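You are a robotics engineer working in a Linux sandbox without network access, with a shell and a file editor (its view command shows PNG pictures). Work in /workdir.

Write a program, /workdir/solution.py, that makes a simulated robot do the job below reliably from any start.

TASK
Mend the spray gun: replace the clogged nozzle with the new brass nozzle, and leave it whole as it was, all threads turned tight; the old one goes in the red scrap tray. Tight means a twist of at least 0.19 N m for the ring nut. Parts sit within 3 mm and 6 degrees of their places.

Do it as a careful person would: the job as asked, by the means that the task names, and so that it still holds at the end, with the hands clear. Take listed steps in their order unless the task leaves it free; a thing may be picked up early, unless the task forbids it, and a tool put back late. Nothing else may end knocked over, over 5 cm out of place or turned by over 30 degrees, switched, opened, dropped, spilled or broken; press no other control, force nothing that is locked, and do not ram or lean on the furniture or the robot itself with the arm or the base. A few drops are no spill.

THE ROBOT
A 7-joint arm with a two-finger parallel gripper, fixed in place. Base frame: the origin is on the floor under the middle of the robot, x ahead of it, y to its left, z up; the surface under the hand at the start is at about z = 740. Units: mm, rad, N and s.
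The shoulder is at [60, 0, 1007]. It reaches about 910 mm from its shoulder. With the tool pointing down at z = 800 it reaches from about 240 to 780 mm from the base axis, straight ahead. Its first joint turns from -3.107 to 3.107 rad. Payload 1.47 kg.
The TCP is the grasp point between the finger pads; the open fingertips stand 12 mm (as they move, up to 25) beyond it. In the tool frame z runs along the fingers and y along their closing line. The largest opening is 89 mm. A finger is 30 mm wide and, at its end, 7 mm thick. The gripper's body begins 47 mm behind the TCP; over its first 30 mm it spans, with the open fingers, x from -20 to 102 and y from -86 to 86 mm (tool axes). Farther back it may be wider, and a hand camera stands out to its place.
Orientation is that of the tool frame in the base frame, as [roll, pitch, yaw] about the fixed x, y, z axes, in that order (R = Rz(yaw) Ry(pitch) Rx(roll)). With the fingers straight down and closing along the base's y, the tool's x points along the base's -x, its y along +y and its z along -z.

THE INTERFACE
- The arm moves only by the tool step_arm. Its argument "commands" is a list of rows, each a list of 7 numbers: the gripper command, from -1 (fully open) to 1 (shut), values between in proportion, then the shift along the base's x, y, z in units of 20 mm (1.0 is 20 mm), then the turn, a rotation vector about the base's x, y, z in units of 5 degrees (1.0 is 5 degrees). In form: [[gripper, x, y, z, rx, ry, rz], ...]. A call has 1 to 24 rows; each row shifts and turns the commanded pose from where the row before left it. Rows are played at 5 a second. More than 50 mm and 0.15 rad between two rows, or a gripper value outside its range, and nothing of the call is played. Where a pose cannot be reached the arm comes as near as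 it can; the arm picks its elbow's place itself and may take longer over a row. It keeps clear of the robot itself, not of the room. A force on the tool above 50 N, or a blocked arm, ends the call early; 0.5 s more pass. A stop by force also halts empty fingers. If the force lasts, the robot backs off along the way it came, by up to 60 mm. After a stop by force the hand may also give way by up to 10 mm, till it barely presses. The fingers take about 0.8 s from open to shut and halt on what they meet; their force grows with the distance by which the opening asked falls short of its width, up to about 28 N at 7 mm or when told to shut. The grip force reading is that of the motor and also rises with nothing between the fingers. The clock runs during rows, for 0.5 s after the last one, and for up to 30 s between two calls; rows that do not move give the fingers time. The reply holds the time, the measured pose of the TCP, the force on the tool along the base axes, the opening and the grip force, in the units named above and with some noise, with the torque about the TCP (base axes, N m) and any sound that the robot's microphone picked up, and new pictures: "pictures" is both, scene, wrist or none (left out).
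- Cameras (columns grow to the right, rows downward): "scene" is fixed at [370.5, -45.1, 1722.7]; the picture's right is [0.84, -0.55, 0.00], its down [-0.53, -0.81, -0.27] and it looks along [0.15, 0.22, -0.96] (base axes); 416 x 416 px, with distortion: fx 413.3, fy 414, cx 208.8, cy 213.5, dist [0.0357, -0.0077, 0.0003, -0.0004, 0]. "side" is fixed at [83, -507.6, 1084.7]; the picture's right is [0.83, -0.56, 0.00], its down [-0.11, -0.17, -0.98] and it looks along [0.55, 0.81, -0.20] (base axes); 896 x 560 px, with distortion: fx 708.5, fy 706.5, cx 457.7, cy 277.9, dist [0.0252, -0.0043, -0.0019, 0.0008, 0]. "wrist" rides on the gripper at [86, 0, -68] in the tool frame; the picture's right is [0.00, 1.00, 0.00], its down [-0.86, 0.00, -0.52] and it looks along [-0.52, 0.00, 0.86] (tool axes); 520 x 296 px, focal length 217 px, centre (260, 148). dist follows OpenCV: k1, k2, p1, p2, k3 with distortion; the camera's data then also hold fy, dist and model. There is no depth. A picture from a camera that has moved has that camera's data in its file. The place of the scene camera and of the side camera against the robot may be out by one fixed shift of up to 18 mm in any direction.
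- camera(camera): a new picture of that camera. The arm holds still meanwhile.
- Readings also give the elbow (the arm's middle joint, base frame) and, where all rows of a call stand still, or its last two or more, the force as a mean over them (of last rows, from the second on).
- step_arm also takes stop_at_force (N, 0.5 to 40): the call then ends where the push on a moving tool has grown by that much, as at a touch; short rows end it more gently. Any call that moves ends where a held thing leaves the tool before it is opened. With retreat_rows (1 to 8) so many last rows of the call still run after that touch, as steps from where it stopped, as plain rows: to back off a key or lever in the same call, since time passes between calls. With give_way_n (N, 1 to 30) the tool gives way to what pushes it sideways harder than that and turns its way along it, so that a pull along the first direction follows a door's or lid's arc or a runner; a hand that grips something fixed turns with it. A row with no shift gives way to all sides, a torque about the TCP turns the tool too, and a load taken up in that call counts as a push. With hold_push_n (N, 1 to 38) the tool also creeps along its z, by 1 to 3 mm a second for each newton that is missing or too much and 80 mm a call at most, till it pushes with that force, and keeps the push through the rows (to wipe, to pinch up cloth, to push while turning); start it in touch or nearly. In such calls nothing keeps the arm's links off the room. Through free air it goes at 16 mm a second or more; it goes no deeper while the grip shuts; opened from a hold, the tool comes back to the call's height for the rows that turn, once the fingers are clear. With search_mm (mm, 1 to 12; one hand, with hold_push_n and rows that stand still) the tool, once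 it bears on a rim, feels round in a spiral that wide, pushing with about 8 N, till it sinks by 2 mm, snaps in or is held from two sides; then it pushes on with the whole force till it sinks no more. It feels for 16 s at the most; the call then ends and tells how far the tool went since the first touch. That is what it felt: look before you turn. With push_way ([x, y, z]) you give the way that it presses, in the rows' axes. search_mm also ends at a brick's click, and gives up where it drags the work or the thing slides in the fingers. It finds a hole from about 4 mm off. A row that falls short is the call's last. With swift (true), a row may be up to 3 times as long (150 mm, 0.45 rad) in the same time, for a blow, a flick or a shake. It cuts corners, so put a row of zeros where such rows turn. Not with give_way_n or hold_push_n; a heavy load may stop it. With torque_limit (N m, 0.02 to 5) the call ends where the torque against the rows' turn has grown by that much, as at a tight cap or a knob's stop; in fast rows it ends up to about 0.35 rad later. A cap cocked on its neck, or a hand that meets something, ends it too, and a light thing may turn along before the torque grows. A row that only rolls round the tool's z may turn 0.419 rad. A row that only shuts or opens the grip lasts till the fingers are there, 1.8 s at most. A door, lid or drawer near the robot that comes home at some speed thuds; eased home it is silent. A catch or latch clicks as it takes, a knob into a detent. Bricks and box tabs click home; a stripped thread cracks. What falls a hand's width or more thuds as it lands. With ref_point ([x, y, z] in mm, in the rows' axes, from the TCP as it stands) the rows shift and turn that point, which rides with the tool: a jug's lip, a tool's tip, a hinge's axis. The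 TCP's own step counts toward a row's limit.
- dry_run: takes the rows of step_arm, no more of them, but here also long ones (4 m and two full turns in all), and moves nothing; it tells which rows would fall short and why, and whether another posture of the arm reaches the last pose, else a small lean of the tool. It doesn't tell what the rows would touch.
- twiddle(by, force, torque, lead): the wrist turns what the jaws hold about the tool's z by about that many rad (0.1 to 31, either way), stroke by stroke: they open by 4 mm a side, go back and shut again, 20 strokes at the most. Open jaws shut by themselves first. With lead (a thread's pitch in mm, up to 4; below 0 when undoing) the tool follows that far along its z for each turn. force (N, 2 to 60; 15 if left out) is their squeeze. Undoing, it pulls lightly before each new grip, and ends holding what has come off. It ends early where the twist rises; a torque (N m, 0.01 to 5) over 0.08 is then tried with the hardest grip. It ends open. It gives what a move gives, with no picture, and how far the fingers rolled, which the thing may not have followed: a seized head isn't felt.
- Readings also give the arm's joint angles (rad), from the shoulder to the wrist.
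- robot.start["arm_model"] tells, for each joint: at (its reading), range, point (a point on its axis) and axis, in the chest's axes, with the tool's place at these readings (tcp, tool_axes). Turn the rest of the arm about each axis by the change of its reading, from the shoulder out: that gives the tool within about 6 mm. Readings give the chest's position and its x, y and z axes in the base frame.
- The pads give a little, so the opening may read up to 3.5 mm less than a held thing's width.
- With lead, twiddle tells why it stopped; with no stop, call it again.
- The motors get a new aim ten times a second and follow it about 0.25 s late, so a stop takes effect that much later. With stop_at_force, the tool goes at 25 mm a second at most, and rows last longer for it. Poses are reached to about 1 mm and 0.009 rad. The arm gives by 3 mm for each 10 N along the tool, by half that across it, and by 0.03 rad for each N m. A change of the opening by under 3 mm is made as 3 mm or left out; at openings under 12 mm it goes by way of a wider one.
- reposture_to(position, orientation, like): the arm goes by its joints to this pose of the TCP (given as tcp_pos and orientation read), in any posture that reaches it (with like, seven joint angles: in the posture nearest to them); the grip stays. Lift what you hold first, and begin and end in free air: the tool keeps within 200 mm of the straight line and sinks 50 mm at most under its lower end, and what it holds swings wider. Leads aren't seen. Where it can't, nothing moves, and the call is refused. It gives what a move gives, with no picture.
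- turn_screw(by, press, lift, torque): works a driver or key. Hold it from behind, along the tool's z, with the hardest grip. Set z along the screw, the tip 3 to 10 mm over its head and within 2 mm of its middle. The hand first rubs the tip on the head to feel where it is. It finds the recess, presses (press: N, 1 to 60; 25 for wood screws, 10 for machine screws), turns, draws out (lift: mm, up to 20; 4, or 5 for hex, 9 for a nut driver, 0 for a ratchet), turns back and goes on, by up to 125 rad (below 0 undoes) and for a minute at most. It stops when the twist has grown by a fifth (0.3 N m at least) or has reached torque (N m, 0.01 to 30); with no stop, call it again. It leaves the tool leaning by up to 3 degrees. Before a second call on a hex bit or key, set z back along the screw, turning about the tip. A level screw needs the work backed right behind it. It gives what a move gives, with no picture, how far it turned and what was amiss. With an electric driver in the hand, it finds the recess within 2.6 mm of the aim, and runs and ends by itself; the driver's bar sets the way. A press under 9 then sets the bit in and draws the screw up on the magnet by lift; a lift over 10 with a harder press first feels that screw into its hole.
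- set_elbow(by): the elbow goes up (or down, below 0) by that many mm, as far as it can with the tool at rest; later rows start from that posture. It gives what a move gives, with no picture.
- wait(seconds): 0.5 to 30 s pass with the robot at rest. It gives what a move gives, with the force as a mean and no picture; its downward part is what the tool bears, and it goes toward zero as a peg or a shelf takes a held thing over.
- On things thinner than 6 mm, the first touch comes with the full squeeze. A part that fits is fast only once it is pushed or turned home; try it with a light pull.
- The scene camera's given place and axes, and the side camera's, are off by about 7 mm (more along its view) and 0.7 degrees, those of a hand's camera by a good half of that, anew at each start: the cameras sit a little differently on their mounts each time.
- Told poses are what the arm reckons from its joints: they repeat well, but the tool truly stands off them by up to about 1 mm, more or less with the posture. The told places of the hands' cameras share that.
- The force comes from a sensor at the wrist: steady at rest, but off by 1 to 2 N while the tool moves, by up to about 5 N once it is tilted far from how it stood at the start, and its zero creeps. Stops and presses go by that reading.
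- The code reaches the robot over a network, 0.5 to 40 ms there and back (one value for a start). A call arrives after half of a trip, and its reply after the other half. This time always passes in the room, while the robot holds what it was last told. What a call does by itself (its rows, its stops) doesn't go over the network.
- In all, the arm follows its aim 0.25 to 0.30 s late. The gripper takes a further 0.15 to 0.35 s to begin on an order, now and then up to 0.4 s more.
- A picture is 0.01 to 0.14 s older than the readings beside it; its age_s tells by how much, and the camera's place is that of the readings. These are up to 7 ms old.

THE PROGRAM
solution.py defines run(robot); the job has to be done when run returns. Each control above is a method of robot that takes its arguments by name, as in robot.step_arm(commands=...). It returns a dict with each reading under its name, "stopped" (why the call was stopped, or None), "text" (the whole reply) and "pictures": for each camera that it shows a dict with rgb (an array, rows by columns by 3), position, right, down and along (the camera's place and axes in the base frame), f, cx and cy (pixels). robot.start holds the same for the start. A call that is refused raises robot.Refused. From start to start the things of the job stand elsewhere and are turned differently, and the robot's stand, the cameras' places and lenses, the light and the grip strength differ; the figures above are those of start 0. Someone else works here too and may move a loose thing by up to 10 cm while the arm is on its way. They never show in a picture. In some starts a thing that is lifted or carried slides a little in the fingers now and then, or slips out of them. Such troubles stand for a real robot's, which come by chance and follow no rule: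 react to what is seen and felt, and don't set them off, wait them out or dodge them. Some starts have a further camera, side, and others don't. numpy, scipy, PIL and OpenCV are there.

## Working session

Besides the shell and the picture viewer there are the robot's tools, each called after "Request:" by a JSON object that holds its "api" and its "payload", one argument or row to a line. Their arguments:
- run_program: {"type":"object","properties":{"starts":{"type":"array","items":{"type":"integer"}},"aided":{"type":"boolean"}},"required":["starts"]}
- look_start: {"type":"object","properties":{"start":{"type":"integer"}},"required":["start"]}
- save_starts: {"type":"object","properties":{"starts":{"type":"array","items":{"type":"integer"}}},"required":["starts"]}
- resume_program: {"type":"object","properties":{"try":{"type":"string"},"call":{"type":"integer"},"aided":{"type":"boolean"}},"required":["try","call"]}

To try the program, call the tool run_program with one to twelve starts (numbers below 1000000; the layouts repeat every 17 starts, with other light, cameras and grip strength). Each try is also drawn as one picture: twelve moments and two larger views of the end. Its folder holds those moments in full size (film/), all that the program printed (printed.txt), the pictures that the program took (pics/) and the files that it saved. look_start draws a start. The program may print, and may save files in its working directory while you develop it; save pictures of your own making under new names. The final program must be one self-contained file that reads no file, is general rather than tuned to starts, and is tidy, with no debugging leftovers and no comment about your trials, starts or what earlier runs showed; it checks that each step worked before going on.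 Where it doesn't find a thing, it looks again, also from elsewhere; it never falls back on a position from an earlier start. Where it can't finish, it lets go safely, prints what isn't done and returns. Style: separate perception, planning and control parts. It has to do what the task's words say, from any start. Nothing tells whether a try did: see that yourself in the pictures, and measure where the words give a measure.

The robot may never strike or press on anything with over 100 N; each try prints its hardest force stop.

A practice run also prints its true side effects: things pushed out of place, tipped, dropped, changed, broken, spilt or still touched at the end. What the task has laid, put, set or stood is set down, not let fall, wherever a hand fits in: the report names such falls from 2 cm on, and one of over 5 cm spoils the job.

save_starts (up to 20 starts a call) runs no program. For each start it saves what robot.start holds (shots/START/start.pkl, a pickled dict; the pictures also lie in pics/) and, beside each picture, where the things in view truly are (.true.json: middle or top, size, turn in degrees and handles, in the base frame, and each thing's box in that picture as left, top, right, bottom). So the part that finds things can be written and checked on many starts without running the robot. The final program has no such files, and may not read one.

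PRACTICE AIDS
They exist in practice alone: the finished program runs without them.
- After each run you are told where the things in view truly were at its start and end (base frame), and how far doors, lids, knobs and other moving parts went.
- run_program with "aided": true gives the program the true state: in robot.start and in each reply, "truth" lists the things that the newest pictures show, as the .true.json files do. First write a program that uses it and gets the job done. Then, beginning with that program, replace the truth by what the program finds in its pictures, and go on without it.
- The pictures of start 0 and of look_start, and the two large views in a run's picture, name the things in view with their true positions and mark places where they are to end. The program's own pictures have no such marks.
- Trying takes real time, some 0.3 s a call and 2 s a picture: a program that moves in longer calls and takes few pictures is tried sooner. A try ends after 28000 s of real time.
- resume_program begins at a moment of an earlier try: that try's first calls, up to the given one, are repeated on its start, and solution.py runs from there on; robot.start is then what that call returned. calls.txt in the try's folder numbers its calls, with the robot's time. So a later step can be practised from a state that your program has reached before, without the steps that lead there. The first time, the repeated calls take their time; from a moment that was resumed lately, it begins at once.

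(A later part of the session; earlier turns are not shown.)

View /tmp/a.png

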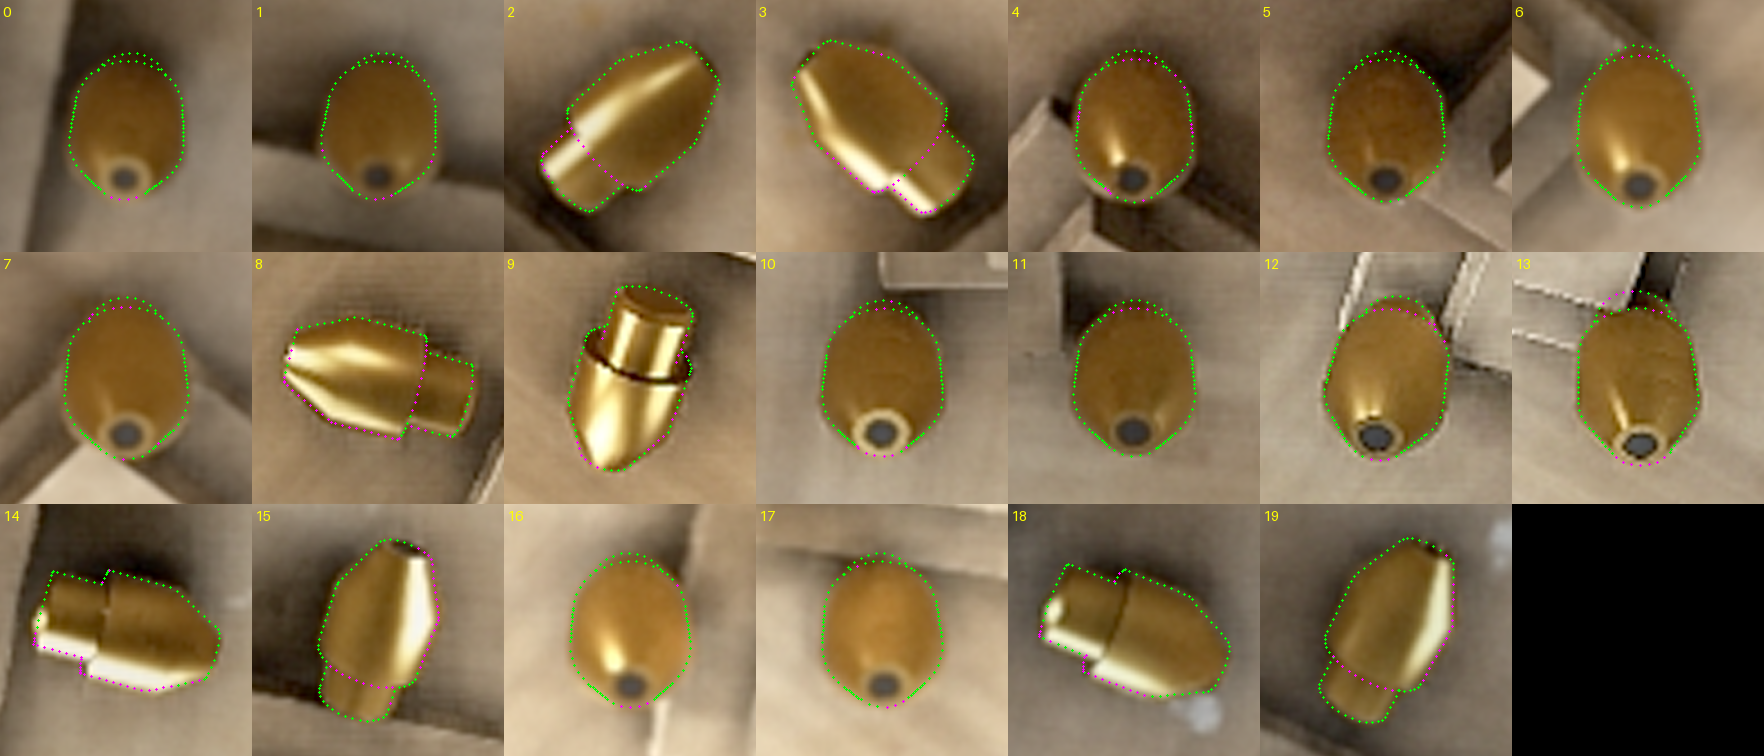

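```bash
cd /workdir && ls -la . src dev runs && wc -l src/*.py dev/*.py
```

```text
.:
total 40
drwxr-xr-x  8 agent agent 4096 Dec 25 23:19 .
drwxr-xr-x 22 root  root  4096 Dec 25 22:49 ..
drwxr-xr-x  2 agent agent 4096 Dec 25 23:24 dev
drwxr-xr-x  2 agent agent 4096 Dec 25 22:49 pics
drwxr-xr-x 17 agent agent 4096 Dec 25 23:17 runs
drwxr-xr-x 19 agent agent 4096 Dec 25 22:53 shots
-rw-r--r--  1 agent agent 5272 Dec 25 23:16 solution.py
drwxr-xr-x  2 agent agent 4096 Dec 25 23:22 src
drwxr-xr-x  3 agent agent 4096 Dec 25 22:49 start0

dev:
total 1012
drwxr-xr-x 2 agent agent   4096 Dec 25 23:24 .
drwxr-xr-x 8 agent agent   4096 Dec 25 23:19 ..
-rw-r--r-- 1 agent agent   4080 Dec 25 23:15 base.py
-rw-r--r-- 1 agent agent 957111 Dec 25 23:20 calib.pkl
-rw-r--r-- 1 agent agent    582 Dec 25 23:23 dims.json
-rw-r--r-- 1 agent agent    597 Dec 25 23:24 dims2.json
-rw-r--r-- 1 agent agent    886 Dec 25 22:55 e1.py
-rw-r--r-- 1 agent agent   1056 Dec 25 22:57 e2.py
-rw-r--r-- 1 agent agent   1157 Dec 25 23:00 e3.py
-rw-r--r-- 1 agent agent   2035 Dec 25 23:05 e4.py
-rw-r--r-- 1 agent agent   2231 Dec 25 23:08 e5.py
-rw-r--r-- 1 agent agent   1089 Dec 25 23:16 e6.py
-rw-r--r-- 1 agent agent   1853 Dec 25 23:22 lib.py
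-rw-r--r-- 1 agent agent    855 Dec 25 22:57 mont.py
-rwxr-xr-x 1 agent agent    123 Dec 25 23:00 pp.sh
-rw-r--r-- 1 agent agent    103 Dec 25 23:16 quiet.py
-rw-r--r-- 1 agent agent    404 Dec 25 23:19 t_calib.py
-rw-r--r-- 1 agent agent   3925 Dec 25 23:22 t_dims.py
-rw-r--r-- 1 agent agent   1881 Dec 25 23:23 t_dims2.py
-rw-r--r-- 1 agent agent   1243 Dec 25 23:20 t_rect.py

runs:
total 68
drwxr-xr-x 17 agent agent 4096 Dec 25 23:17 .
drwxr-xr-x  8 agent agent 4096 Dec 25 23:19 ..
drwxr-xr-x  4 agent agent 4096 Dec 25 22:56 002_start0
drwxr-xr-x  4 agent agent 4096 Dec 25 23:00 003_start0
drwxr-xr-x  4 agent agent 4096 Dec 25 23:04 004_start0
drwxr-xr-x  4 agent agent 4096 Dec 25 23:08 005_start0
drwxr-xr-x  4 agent agent 4096 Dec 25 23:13 006_start0
drwxr-xr-x  4 agent agent 4096 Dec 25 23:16 007_start1
drwxr-xr-x  4 agent agent 4096 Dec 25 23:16 007_start11
drwxr-xr-x  4 agent agent 4096 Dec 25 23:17 008_start0
drwxr-xr-x  4 agent agent 4096 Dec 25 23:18 008_start12
drwxr-xr-x  4 agent agent 4096 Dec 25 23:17 008_start13
drwxr-xr-x  4 agent agent 4096 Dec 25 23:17 008_start2
drwxr-xr-x  4 agent agent 4096 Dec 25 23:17 008_start3
drwxr-xr-x  4 agent agent 4096 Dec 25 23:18 008_start5
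drwxr-xr-x  4 agent agent 4096 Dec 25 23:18 008_start6
drwxr-xr-x  4 agent agent 4096 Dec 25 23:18 008_start9

src:
total 44
drwxr-xr-x 2 agent agent 4096 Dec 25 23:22 .
drwxr-xr-x 8 agent agent 4096 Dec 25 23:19 ..
-rw-r--r-- 1 agent agent 2863 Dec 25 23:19 00_head.py
-rw-r--r-- 1 agent agent 6164 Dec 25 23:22 10_models.py
-rw-r--r-- 1 agent agent 4128 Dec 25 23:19 20_view.py
-rw-r--r-- 1 agent agent 4816 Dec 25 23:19 21_calib.py
-rw-r--r-- 1 agent agent 5701 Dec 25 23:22 22_fit.py
  110 src/00_head.py
  123 src/10_models.py
   91 src/20_view.py
  100 src/21_calib.py
  117 src/22_fit.py
   86 dev/base.py
   19 dev/e1.py
   25 dev/e2.py
   30 dev/e3.py
   55 dev/e4.py
   40 dev/e5.py
   22 dev/e6.py
   35 dev/lib.py
   15 dev/mont.py
    3 dev/quiet.py
   10 dev/t_calib.py
   55 dev/t_dims.py
   29 dev/t_dims2.py
   21 dev/t_rect.py
  986 total
```

```bash
cd /workdir && cat src/00_head.py src/10_models.py src/20_view.py
```

```text
"""Mend the spray gun: swap its clogged nozzle for the new brass one.

The head comes apart from the top: ring nut (threaded), air cap (loose), nozzle
(a plain stem in a bore).  All places come from the cameras.  The hand camera is
first calibrated on the bench top; solid models of the parts are then fitted to
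its pictures.  Units are mm, rad, N and N m, in the robot's base frame.

Parts of this file: geometry, models, perception, planning, control, the job.
"""
import itertools
import math
from dataclasses import dataclass

import cv2
import numpy as np
from scipy import ndimage, optimize
from scipy.spatial.transform import Rotation

# ============================================================================
# Geometry
# ============================================================================

UP = np.array([0.0, 0.0, 1.0])


class Trouble(Exception):
    """A step can't be finished."""


def wrap(angle, period=2 * math.pi):
    return (angle + period / 2) % period - period / 2


def unit(vector):
    return vector / np.maximum(np.linalg.norm(vector, axis=-1, keepdims=True), 1e-9)


def heading(angle):
    return np.array([math.cos(angle), math.sin(angle), 0.0])


def bearing(vector):
    return math.atan2(vector[1], vector[0])


def turn(rotvec):
    return cv2.Rodrigues(np.asarray(rotvec, float))[0]


def rotvec_of(matrix):
    return Rotation.from_matrix(matrix).as_rotvec()


def at_height(point, z):
    return np.array([point[0], point[1], z], float)


def flat_distance(a, b):
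    return math.hypot(a[0] - b[0], a[1] - b[1])


@dataclass
class Pose:
    """A frame: its origin p and the matrix R whose columns are its axes."""
    p: np.ndarray
    R: np.ndarray

    @staticmethod
    def upright(p, yaw=0.0):
        return Pose(np.array(p, float), turn(yaw * UP))

    def apply(self, points):
        return np.asarray(points, float) @ self.R.T + self.p

    def undo(self, points):
        return (np.asarray(points, float) - self.p) @ self.R

    def __mul__(self, other):
        return Pose(self.apply(other.p), self.R @ other.R)

    def inverse(self):
        return Pose(-self.p @ self.R, self.R.T)

    def shifted(self, offset):
        return Pose(self.p + offset, self.R)

    @property
    def yaw(self):
        return bearing(self.R[:, 0])

    @property
    def axis(self):
        return self.R[:, 2]

    @property
    def lean(self):
        """The angle between the frame's z axis and the vertical."""
        return math.acos(np.clip(self.R[2, 2], -1, 1))


def tool_axes(yaw, tilt=0.0):
    """Fingers down and the camera's side towards `yaw`; `tilt` raises the camera's side."""
    return turn(yaw * UP) @ np.diag([1.0, -1.0, -1.0]) @ turn([0.0, tilt, 0.0])


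def yaw_and_tilt(axes):
    yaw = math.atan2(axes[0, 1], -axes[1, 1])
    return yaw, math.atan2(axes[:, 2] @ heading(yaw), -axes[2, 2])


# ============================================================================
# Models
# ============================================================================

class Solid:
    """A simple solid of one colour, within the box low..high of its own frame `place`."""

    def __init__(self, colour, low, high, place):
        self.colour, self.low, self.high = colour, np.array(low, float), np.array(high, float)
        self.place = place or Pose.upright((0, 0, 0))

    def gap(self, points):
        """Signed distance from the solid, near enough, of points in its own frame."""
        beyond = np.maximum(self.low - points, points - self.high)
        return np.linalg.norm(np.maximum(beyond, 0), axis=-1) + np.minimum(beyond.max(-1), 0)

    def hides(self, points, eye, margin):
        """Whether the solid, grown by `margin`, lies between each point and the eye."""
        way = eye - points + 1e-9
        first, second = (self.low - margin - points) / way, (self.high + margin - points) / way
        enter = np.maximum(np.minimum(first, second).max(-1), 0)
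        leave = np.minimum(np.maximum(first, second).min(-1), 1)
        hidden = enter < leave
        shares = enter[hidden, None] + (leave - enter)[hidden, None] * np.linspace(0.02, 0.98, 25)
        along = points[hidden, None] + shares[..., None] * way[hidden, None]
        hidden[hidden] = (self.gap(along) < margin).any(-1)
        return hidden


class Block(Solid):
    def __init__(self, colour, middle, size, pitch=0.0):
        half = np.array(size, float) / 2
        super().__init__(colour, -half, half, Pose(np.array(middle, float), turn([0, pitch, 0])))

    def outline(self, eye, spacing):
        """Rows of point, tangent and outward direction along the outline seen from `eye`."""
        rows = []
        for k, (s, t) in itertools.product(range(3), itertools.product((-1, 1), repeat=2)):
            along, first, second = np.eye(3)[k], s * np.eye(3)[k - 1], t * np.eye(3)[k - 2]
            middle = (first + second) * self.high
            if ((eye - middle) @ first) * ((eye - middle) @ second) < 0:
                count = math.ceil(2 * self.high[k] / spacing)
                for share in (np.arange(count) + 0.5) / count * 2 - 1:
                    rows.append([middle + 0.92 * share * self.high * along, along, first + second])
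        return np.array(rows).reshape(-1, 3, 3)


class Turned(Solid):
    """A solid of revolution: `profile` lists (radius, z) upwards, `holes` the rims of its openings."""

    def __init__(self, colour, profile, holes=(), place=None):
        self.profile, self.holes = np.array(profile, float), holes
        radius = self.profile[:, 0].max()
        super().__init__(colour, (-radius, -radius, profile[0][1]), (radius, radius, profile[-1][1]), place)

    def gap(self, points):
        radius, z = np.hypot(points[..., 0], points[..., 1]), points[..., 2]
        aside = radius - np.interp(z, self.profile[:, 1], self.profile[:, 0])
        beyond = np.maximum(self.low[2] - z, z - self.high[2])
        return np.hypot(np.maximum(aside, 0), np.maximum(beyond, 0)) + np.minimum(np.maximum(aside, beyond), 0)

    @staticmethod
    def circle(radius, z, spacing):
        angles = np.linspace(0, 2 * math.pi, max(12, int(6.3 * radius / spacing)), endpoint=False)
        out = np.column_stack([np.cos(angles), np.sin(angles), 0 * angles])
        return radius * out + z * UP, np.cross(UP, out), out

    def outline(self, eye, spacing):
        """Rows of point, tangent and outward direction along the outline seen from `eye`."""
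        steps = np.diff(self.profile, axis=0)
        normals = np.vstack([[0, -1], unit(steps[:, ::-1] * [1, -1]), [0, 1]])
        rows = []
        for (radius, z), below, above in zip(self.profile, normals, normals[1:]):
            if below[0] * above[1] - below[1] * above[0] > 0:
                points, tangents, out = self.circle(radius, z, spacing)
                faces = [n[0] * out + n[1] * UP for n in (below, above)]
                rim = ((eye - points) * faces[0]).sum(1) * ((eye - points) * faces[1]).sum(1) < 0
                rows += list(np.stack([points, tangents, faces[0] + faces[1]], 1)[rim])
        for (radius, z), step, (n_out, n_up) in zip(self.profile, steps, normals[1:]):
            cosine = (radius * n_out + (z - eye[2]) * n_up) / (n_out * math.hypot(*eye[:2]) + 1e-9)
            count = round(np.linalg.norm(step) / spacing)
            for side in (-1, 1) if abs(cosine) < 1 else ():
                out = heading(bearing(eye) + side * math.acos(cosine))
                along = step[0] * out + step[1] * UP
                rows += [[radius * out + z * UP + (k + 0.5) / count * along, unit(along), n_out * out + n_up * UP]
                         for k in range(count)]
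        for radius, z in self.holes:
            points, tangents, out = self.circle(radius, z, spacing)
            rows += list(np.stack([points, tangents, -out], 1))
        return np.array(rows).reshape(-1, 3, 3)


@dataclass
class Model:
    """A thing made of solids; its origin is the middle of its foot."""
    name: str
    solids: list
    spacing: float = 2.0

    def gap(self, pose, points):
        return np.min([s.gap((pose * s.place).undo(points)) for s in self.solids], axis=0)

    def hides(self, pose, points, eye, margin):
        hidden = np.zeros(len(points), bool)
        for solid in self.solids:
            frame = pose * solid.place
            hidden |= solid.hides(frame.undo(points), frame.undo(eye), margin)
        return hidden

    def outline(self, pose, eye):
        """Points, tangents, outward directions and colours of the edges that can be seen from `eye`."""
        parts, colours = [], []
        for solid in self.solids:
            frame = pose * solid.place
            rows = solid.outline(frame.undo(eye), self.spacing) @ frame.R.T
            rows[:, 0] += frame.p
            parts.append(rows)
            colours += [solid.colour] * len(rows)
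        rows = np.concatenate(parts)
        seen = ~self.hides(pose, rows[:, 0], eye, -0.3)
        return rows[seen, 0], rows[seen, 1], rows[seen, 2], np.array(colours)[seen]


# ============================================================================
# Perception
# ============================================================================

class View:
    """A picture with its camera.  `mount` corrects the told place of the hand camera."""

    def __init__(self, picture, tool=None, width=None):
        self.rgb = np.asarray(picture["rgb"], np.float32)[..., :3]
        axes = np.column_stack([picture[k] for k in ("right", "down", "along")]).astype(float)
        self.told = Pose(np.array(picture["position"], float), Rotation.from_matrix(axes).as_matrix())
        self.camera = self.told
        self.focal = np.array([picture["f"], picture.get("fy", picture["f"])], float)
        self.centre = np.array([picture["cx"], picture["cy"]], float) - 0.5
        self.radial = np.array(picture.get("dist", (0.0, 0.0)), float)[:2]
        self.size = np.array(self.rgb.shape[1::-1])
        self.tool, self.width = tool, width
        self.colours = Colours(self.rgb)

    def remount(self, mount):
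        self.camera = self.told * mount
        return self

    def project(self, points):
        local = self.camera.undo(points)
        xy = local[..., :2] / np.maximum(local[..., 2:], 1.0)
        if self.radial.any():
            r2 = np.minimum((xy ** 2).sum(-1, keepdims=True), 2.0)
            xy = xy * (1 + self.radial[0] * r2 + self.radial[1] * r2 ** 2)
        return xy * self.focal + self.centre

    def rays(self, pixels):
        xy = (np.asarray(pixels, float) - self.centre) / self.focal
        r2 = (xy ** 2).sum(-1, keepdims=True)
        xy = xy / (1 + self.radial[0] * r2 + self.radial[1] * r2 ** 2)
        return np.concatenate([xy, np.ones_like(r2)], -1) @ self.camera.R.T

    def on_level(self, pixels, z):
        """Where the pixels' rays meet the level plane at height z."""
        rays = self.rays(pixels)
        return self.camera.p + rays * (z - self.camera.p[2]) / np.minimum(rays[..., 2:], -0.02)

    def shows(self, pixels, margin=2):
        return ((pixels >= margin) & (pixels <= self.size - 1 - margin)).all(-1)


def sample(image, pixels):
    """Bilinear values of an image at an array of pixels; zero outside it."""
    flat = np.asarray(pixels, np.float32).reshape(-1, 2)
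    count = len(flat)
    rows = np.resize(flat, (count // 1024 + 1, 1024, 2)) if count > 1024 else flat[None]
    values = cv2.remap(image, rows, None, cv2.INTER_LINEAR, borderMode=cv2.BORDER_CONSTANT)
    return values.reshape((-1,) + image.shape[2:])[:count].reshape(pixels.shape[:-1] + image.shape[2:])


def disc(radius):
    return cv2.getStructuringElement(cv2.MORPH_ELLIPSE, (2 * radius + 1, 2 * radius + 1))


def opened(mask, radius):
    return cv2.morphologyEx(mask.astype(np.uint8), cv2.MORPH_OPEN, disc(radius)) > 0


def grown(mask, radius):
    return cv2.dilate(mask.astype(np.uint8), disc(radius)) > 0


def ramp(value, low, high):
    return np.clip((value - low) / (high - low), 0, 1).astype(np.float32)


class Colours:
    """Soft colour classes (0 to 1) of a picture, relative to the bench's wood in it."""

    def __init__(self, rgb):
        self.log = np.log(cv2.GaussianBlur(rgb, (0, 0), 0.7) + 10)
        red, green, blue = np.moveaxis(self.log, -1, 0)
        warm, yellow, light = red - green, green - blue, self.log.mean(-1)
        likely = (warm > 0.02) & (warm < 0.45) & (yellow > 0.12) & (yellow < 0.65) & (light > 4.2)
        if likely.mean() < 0.02:
            likely = np.ones_like(likely)
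        warm, yellow, light = (c - np.median(c[likely]) for c in (warm, yellow, light))
        self.green = ramp(warm, -0.25, -0.40) * ramp(yellow, -0.42, -0.32)
        self.blue = ramp(yellow, -0.48, -0.64) * ramp(warm, -0.25, -0.42)
        self.red = ramp(warm, 0.28, 0.48) * ramp(yellow, 0.05, -0.10)
        self.brass = ramp(yellow, 0.14, 0.36) * ramp(warm, -0.22, -0.12)
        self.black = ramp(light, -0.85, -1.25) * (1 - self.blue) * (1 - self.brass) * (1 - self.red)
        self.wood = (ramp(np.abs(warm), 0.22, 0.14) * ramp(yellow, -0.24, -0.16)
                     * ramp(yellow, 0.32, 0.22) * ramp(light, -1.0, -0.75))
```

```bash
cd /workdir && cat src/21_calib.py src/22_fit.py
```

```text
class Chart:
    """A square grid on a level plane, on which pictures are laid out flat."""

    def __init__(self, centre, span, cell):
        self.cell, self.count = cell, int(span / cell)
        self.corner = np.array(centre[:2], float) - span / 2
        steps = np.arange(self.count) * cell
        self.xy = np.stack(np.meshgrid(self.corner[0] + steps, self.corner[1] + steps), -1)

    def points(self, cells, z):
        xy = self.corner + np.asarray(cells, float) * self.cell
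        return np.concatenate([xy, np.full(xy.shape[:-1] + (1,), z)], -1)

    def cells(self, points):
        return (np.asarray(points, float)[..., :2] - self.corner) / self.cell

    def lay_out(self, view, images, z):
        pixels = view.project(np.dstack([self.xy, np.full(self.xy.shape[:2], z)])).astype(np.float32)
        return [cv2.remap(np.asarray(image, np.float32), pixels, None, cv2.INTER_LINEAR) for image in images]


def bench_mask(view):
    """Pixels of bare wood, with the paint spots on it."""
    return ~opened(view.colours.wood < 0.5, 4) & ~opened(view.colours.black > 0.5, 2)


def grain_matches(views, chart, level, reach):
    """Spots of the bench top seen twice: rows of view, view, pixel, pixel."""
    half, flats = 13, []
    for view in views:
        grain, bench = chart.lay_out(view, [view.colours.log[..., 1:].mean(-1), bench_mask(view)], level)
        grain = cv2.GaussianBlur(grain, (0, 0), 0.8) - cv2.GaussianBlur(grain, (0, 0), 5)
        near = np.linalg.norm(chart.xy - view.camera.p[:2], axis=-1) < 1.3 * (view.camera.p[2] - level)
        usable = cv2.erode(((bench > 0.9) & near).astype(np.uint8), np.ones((2 * half + 5,) * 2, np.uint8))
        usable = np.pad(usable[40:-40, 40:-40], 40)
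        spots = cv2.goodFeaturesToTrack(grain, 250, 0.005, 14, mask=usable, blockSize=9)
        flats.append((grain, usable, [] if spots is None else spots.reshape(-1, 2).astype(int)))
    rows = []
    for i, j in itertools.permutations(range(len(views)), 2):
        for x, y in [spot for spot in flats[i][2] if flats[j][1][spot[1], spot[0]]][:40]:
            patch = flats[i][0][y - half:y + half + 1, x - half:x + half + 1]
            area = flats[j][0][y - half - reach:y + half + reach + 1, x - half - reach:x + half + reach + 1]
            likeness = cv2.matchTemplate(area, patch, cv2.TM_CCOEFF_NORMED)
            _, best, _, (u, v) = cv2.minMaxLoc(likeness)
            if best < 0.75 or min(u, v) == 0 or max(u, v) == 2 * reach:
                continue
            peak = likeness[v - 1:v + 2, u - 1:u + 2]
            slope = np.array([peak[1, 2] - peak[1, 0], peak[2, 1] - peak[0, 1]]) / 2
            mixed = (peak[2, 2] + peak[0, 0] - peak[0, 2] - peak[2, 0]) / 4
            curve = np.array([[peak[1, 2] + peak[1, 0] - 2 * best, mixed],
                              [mixed, peak[2, 1] + peak[0, 1] - 2 * best]])
            if np.linalg.eigvalsh(curve)[1] > -0.02:
                continue
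            found = np.array([x + u - reach, y + v - reach]) - np.linalg.solve(curve, slope)
            rows.append([i, j, *views[i].project(chart.points([x, y], level)),
                         *views[j].project(chart.points(found, level))])
    return np.array(rows).reshape(-1, 6)


def calibrate(views, centre, level):
    """The hand camera's mount and the bench's height that make all pictures agree on the bench top.

    Also returns points that were found to lie on the bench.
    """
    chart = Chart(centre, 1200, 1.25)
    spread = np.array([5.0, 5.0, 5.0, 0.01, 0.01, 0.01, 15.0])
    state = np.zeros(7)

    def apply(x):
        mount = Pose(x[:3], turn(x[3:6]))
        for view in views:
            view.remount(mount)
        return mount, level + x[6]

    def both_ends(x, rows):
        z = apply(x)[1]
        ends = np.zeros((2, len(rows), 3))
        for k, view in enumerate(views):
            for side in (0, 1):
                mine = rows[:, side] == k
                ends[side, mine] = view.on_level(rows[mine, 2 + 2 * side:4 + 2 * side], z)
        return ends

    def misfit(x, rows):
        first, second = both_ends(x, rows)
        return np.concatenate([(first - second)[:, :2].ravel(), 0.3 * x / spread])

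    for reach, softness in ((20, 2.0), (5, 0.5)):
        rows = grain_matches(views, chart, apply(state)[1], reach)
        if len(rows) < 40:
            raise Trouble("too little of the bench top is in view")
        state = optimize.least_squares(misfit, state, args=(rows,), x_scale=spread,
                                       loss="cauchy", f_scale=softness).x
    first, second = both_ends(state, rows)
    agree = np.linalg.norm(first - second, axis=1) < 1.2
    if agree.sum() < 40 or agree.mean() < 0.5:
        raise Trouble("the pictures of the bench top don't agree")
    return *apply(state), first[agree]


def fingertip_reach(width):
    """How far the fingertips stand beyond the TCP at this opening; they swing on 55 mm links."""
    return math.sqrt(55.0 ** 2 - (width / 2 - 9.0) ** 2) - 29.8


def fingers(width):
    tip = fingertip_reach(width)
    return Model("fingers", [Block("black", (0, side * (width / 2 + thick / 2), tip - back - 20), (30, thick, 40))
                             for side in (-1, 1) for thick, back in ((8, 0), (13, 15), (34, 42))])


class EdgeEvidence:
    """For the outline points of a posed model in one view: how much edge there is at each offset."""

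    def __init__(self, model, pose, view, screens, reach):
        eye = view.camera.p
        points, tangents, outward, colours = model.outline(pose, eye)
        self.total = len(points)
        seen = view.shows(view.project(points))
        if view.tool is not None:
            screens = [*screens, (fingers(view.width), view.tool)]
        for other, place in screens:
            seen &= ~other.hides(place, points, eye, 1.0)
        self.view, self.points, colours = view, points[seen], colours[seen]
        self.pixels = view.project(self.points)
        side = unit(np.cross(tangents[seen], eye - self.points))
        side *= np.sign((side * outward[seen]).sum(1, keepdims=True))
        self.normals = unit(view.project(self.points + side) - self.pixels)
        offsets = np.arange(-reach - 3, reach + 3.1, 0.5)
        line = self.pixels[:, None] + offsets[:, None] * self.normals[:, None]
        self.offsets = offsets[6:-6]
        self.strength = np.zeros((len(line), len(self.offsets)))
        if len(line):
            self.strength = self.steps(line) * self.colour_gate(line, colours) * view.shows(line[:, 6:-6], 1)

    def steps(self, line):
        """Changes along the lines, with colour counting more than brightness."""
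        rgb = ndimage.gaussian_filter1d(sample(self.view.rgb, line), 1.2, axis=1)
        change = (rgb[:, 7:-5] - rgb[:, 5:-7]) / (ndimage.uniform_filter1d(rgb, 12, axis=1)[:, 6:-6] + 20)
        grey = change.mean(-1, keepdims=True)
        power = grey[..., 0] ** 2 + 3 * ((change - grey) ** 2).sum(-1)
        crest = power / (ndimage.maximum_filter1d(power, 9, axis=1) + 1e-9)
        return power / (power + 0.07 ** 2) * crest ** 2

    def colour_gate(self, line, colours):
        """High where a solid's colour lies inside the offset and not outside it."""
        gate = np.full((len(line), len(self.offsets)), 0.5)
        for colour in set(colours) - {"plain"}:
            mine = colours == colour
            share = sample(getattr(self.view.colours, colour), line[mine])
            inside = np.maximum(share[:, :-12], share[:, 3:-9])
            outside = np.minimum(share[:, 12:], share[:, 9:-3])
            gate[mine] = 0.08 + 0.92 * np.clip(1.5 * (inside - outside), 0, 1)
        return gate

    def shift(self, moved_points):
        return ((self.view.project(moved_points) - self.pixels) * self.normals).sum(-1)

    def pull(self, at, blur):
        """The offsets that the edges near `at` draw the points to, and the trust in them."""
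        weights = self.strength * np.exp(-0.5 * ((self.offsets - at[:, None]) / blur) ** 2)
        mass = weights.sum(1) + 1e-9
        return (weights * self.offsets).sum(1) / mass, mass / (mass + 1.0)

    def support(self):
        return self.strength[:, np.abs(self.offsets) <= 0.5].max(1) if len(self.points) else np.zeros(0)


@dataclass
class Fit:
    pose: Pose
    support: float   # how well the outline in view lies on edges of the right colour, 0 to 1
    seen: float      # the share of the outline that is in view


def freedom(shift=(0, 0, 0), swing=(0, 0, 0), axes=np.eye(3)):
    """The ways in which a pose may be off: one row of shift and rotation vector for each spread given."""
    ways = np.kron(np.eye(2), axes.T) * np.array([*shift, *swing], float)[:, None]
    return ways[ways.any(1)]


def fit_model(model, start, views, ways, reach=10, screens=(), pivot=18.0):
    """Moves a model from `start`, in the given ways, till its outline lies on the edges in the views."""
    centre = start.apply(pivot * UP)

    def posed(amounts):
        twist = amounts @ ways
        rotation = turn(twist[3:])
        return Pose(centre + twist[:3] + rotation @ (start.p - centre), rotation @ start.R)

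    amounts = np.zeros(len(ways))
    for span in (reach, max(reach / 2, 4), 3, 3):
        pose = posed(amounts)
        evidence = [EdgeEvidence(model, pose, view, screens, math.ceil(span)) for view in views]
        evidence = [e for e in evidence if len(e.points)]
        if not evidence:
            return Fit(start, 0.0, 0.0)
        nudges = [posed(amounts + 0.01 * way) * pose.inverse() for way in np.eye(len(ways))]
        slopes = [np.column_stack([e.shift(nudge.apply(e.points)) / 0.01 for nudge in nudges]) for e in evidence]
        step = np.zeros(len(ways))
        for blur in np.geomspace(span / 2, max(span / 6, 0.8), 10):
            matrix, vector = np.eye(len(ways)), -amounts
            for e, slope in zip(evidence, slopes):
                target, trust = e.pull(slope @ step, blur)
                weighted = slope.T * trust / blur
                matrix, vector = matrix + weighted @ slope, vector + weighted @ target
            step = np.linalg.solve(matrix, vector)
        amounts = amounts + step
    return rate(model, posed(amounts), views, screens)


def rate(model, pose, views, screens=()):
    evidence = [EdgeEvidence(model, pose, view, screens, 3) for view in views]
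    support = np.concatenate([e.support() for e in evidence])
    return Fit(pose, support.sum() / (len(support) + 5), len(support) / max(sum(e.total for e in evidence), 1))
```

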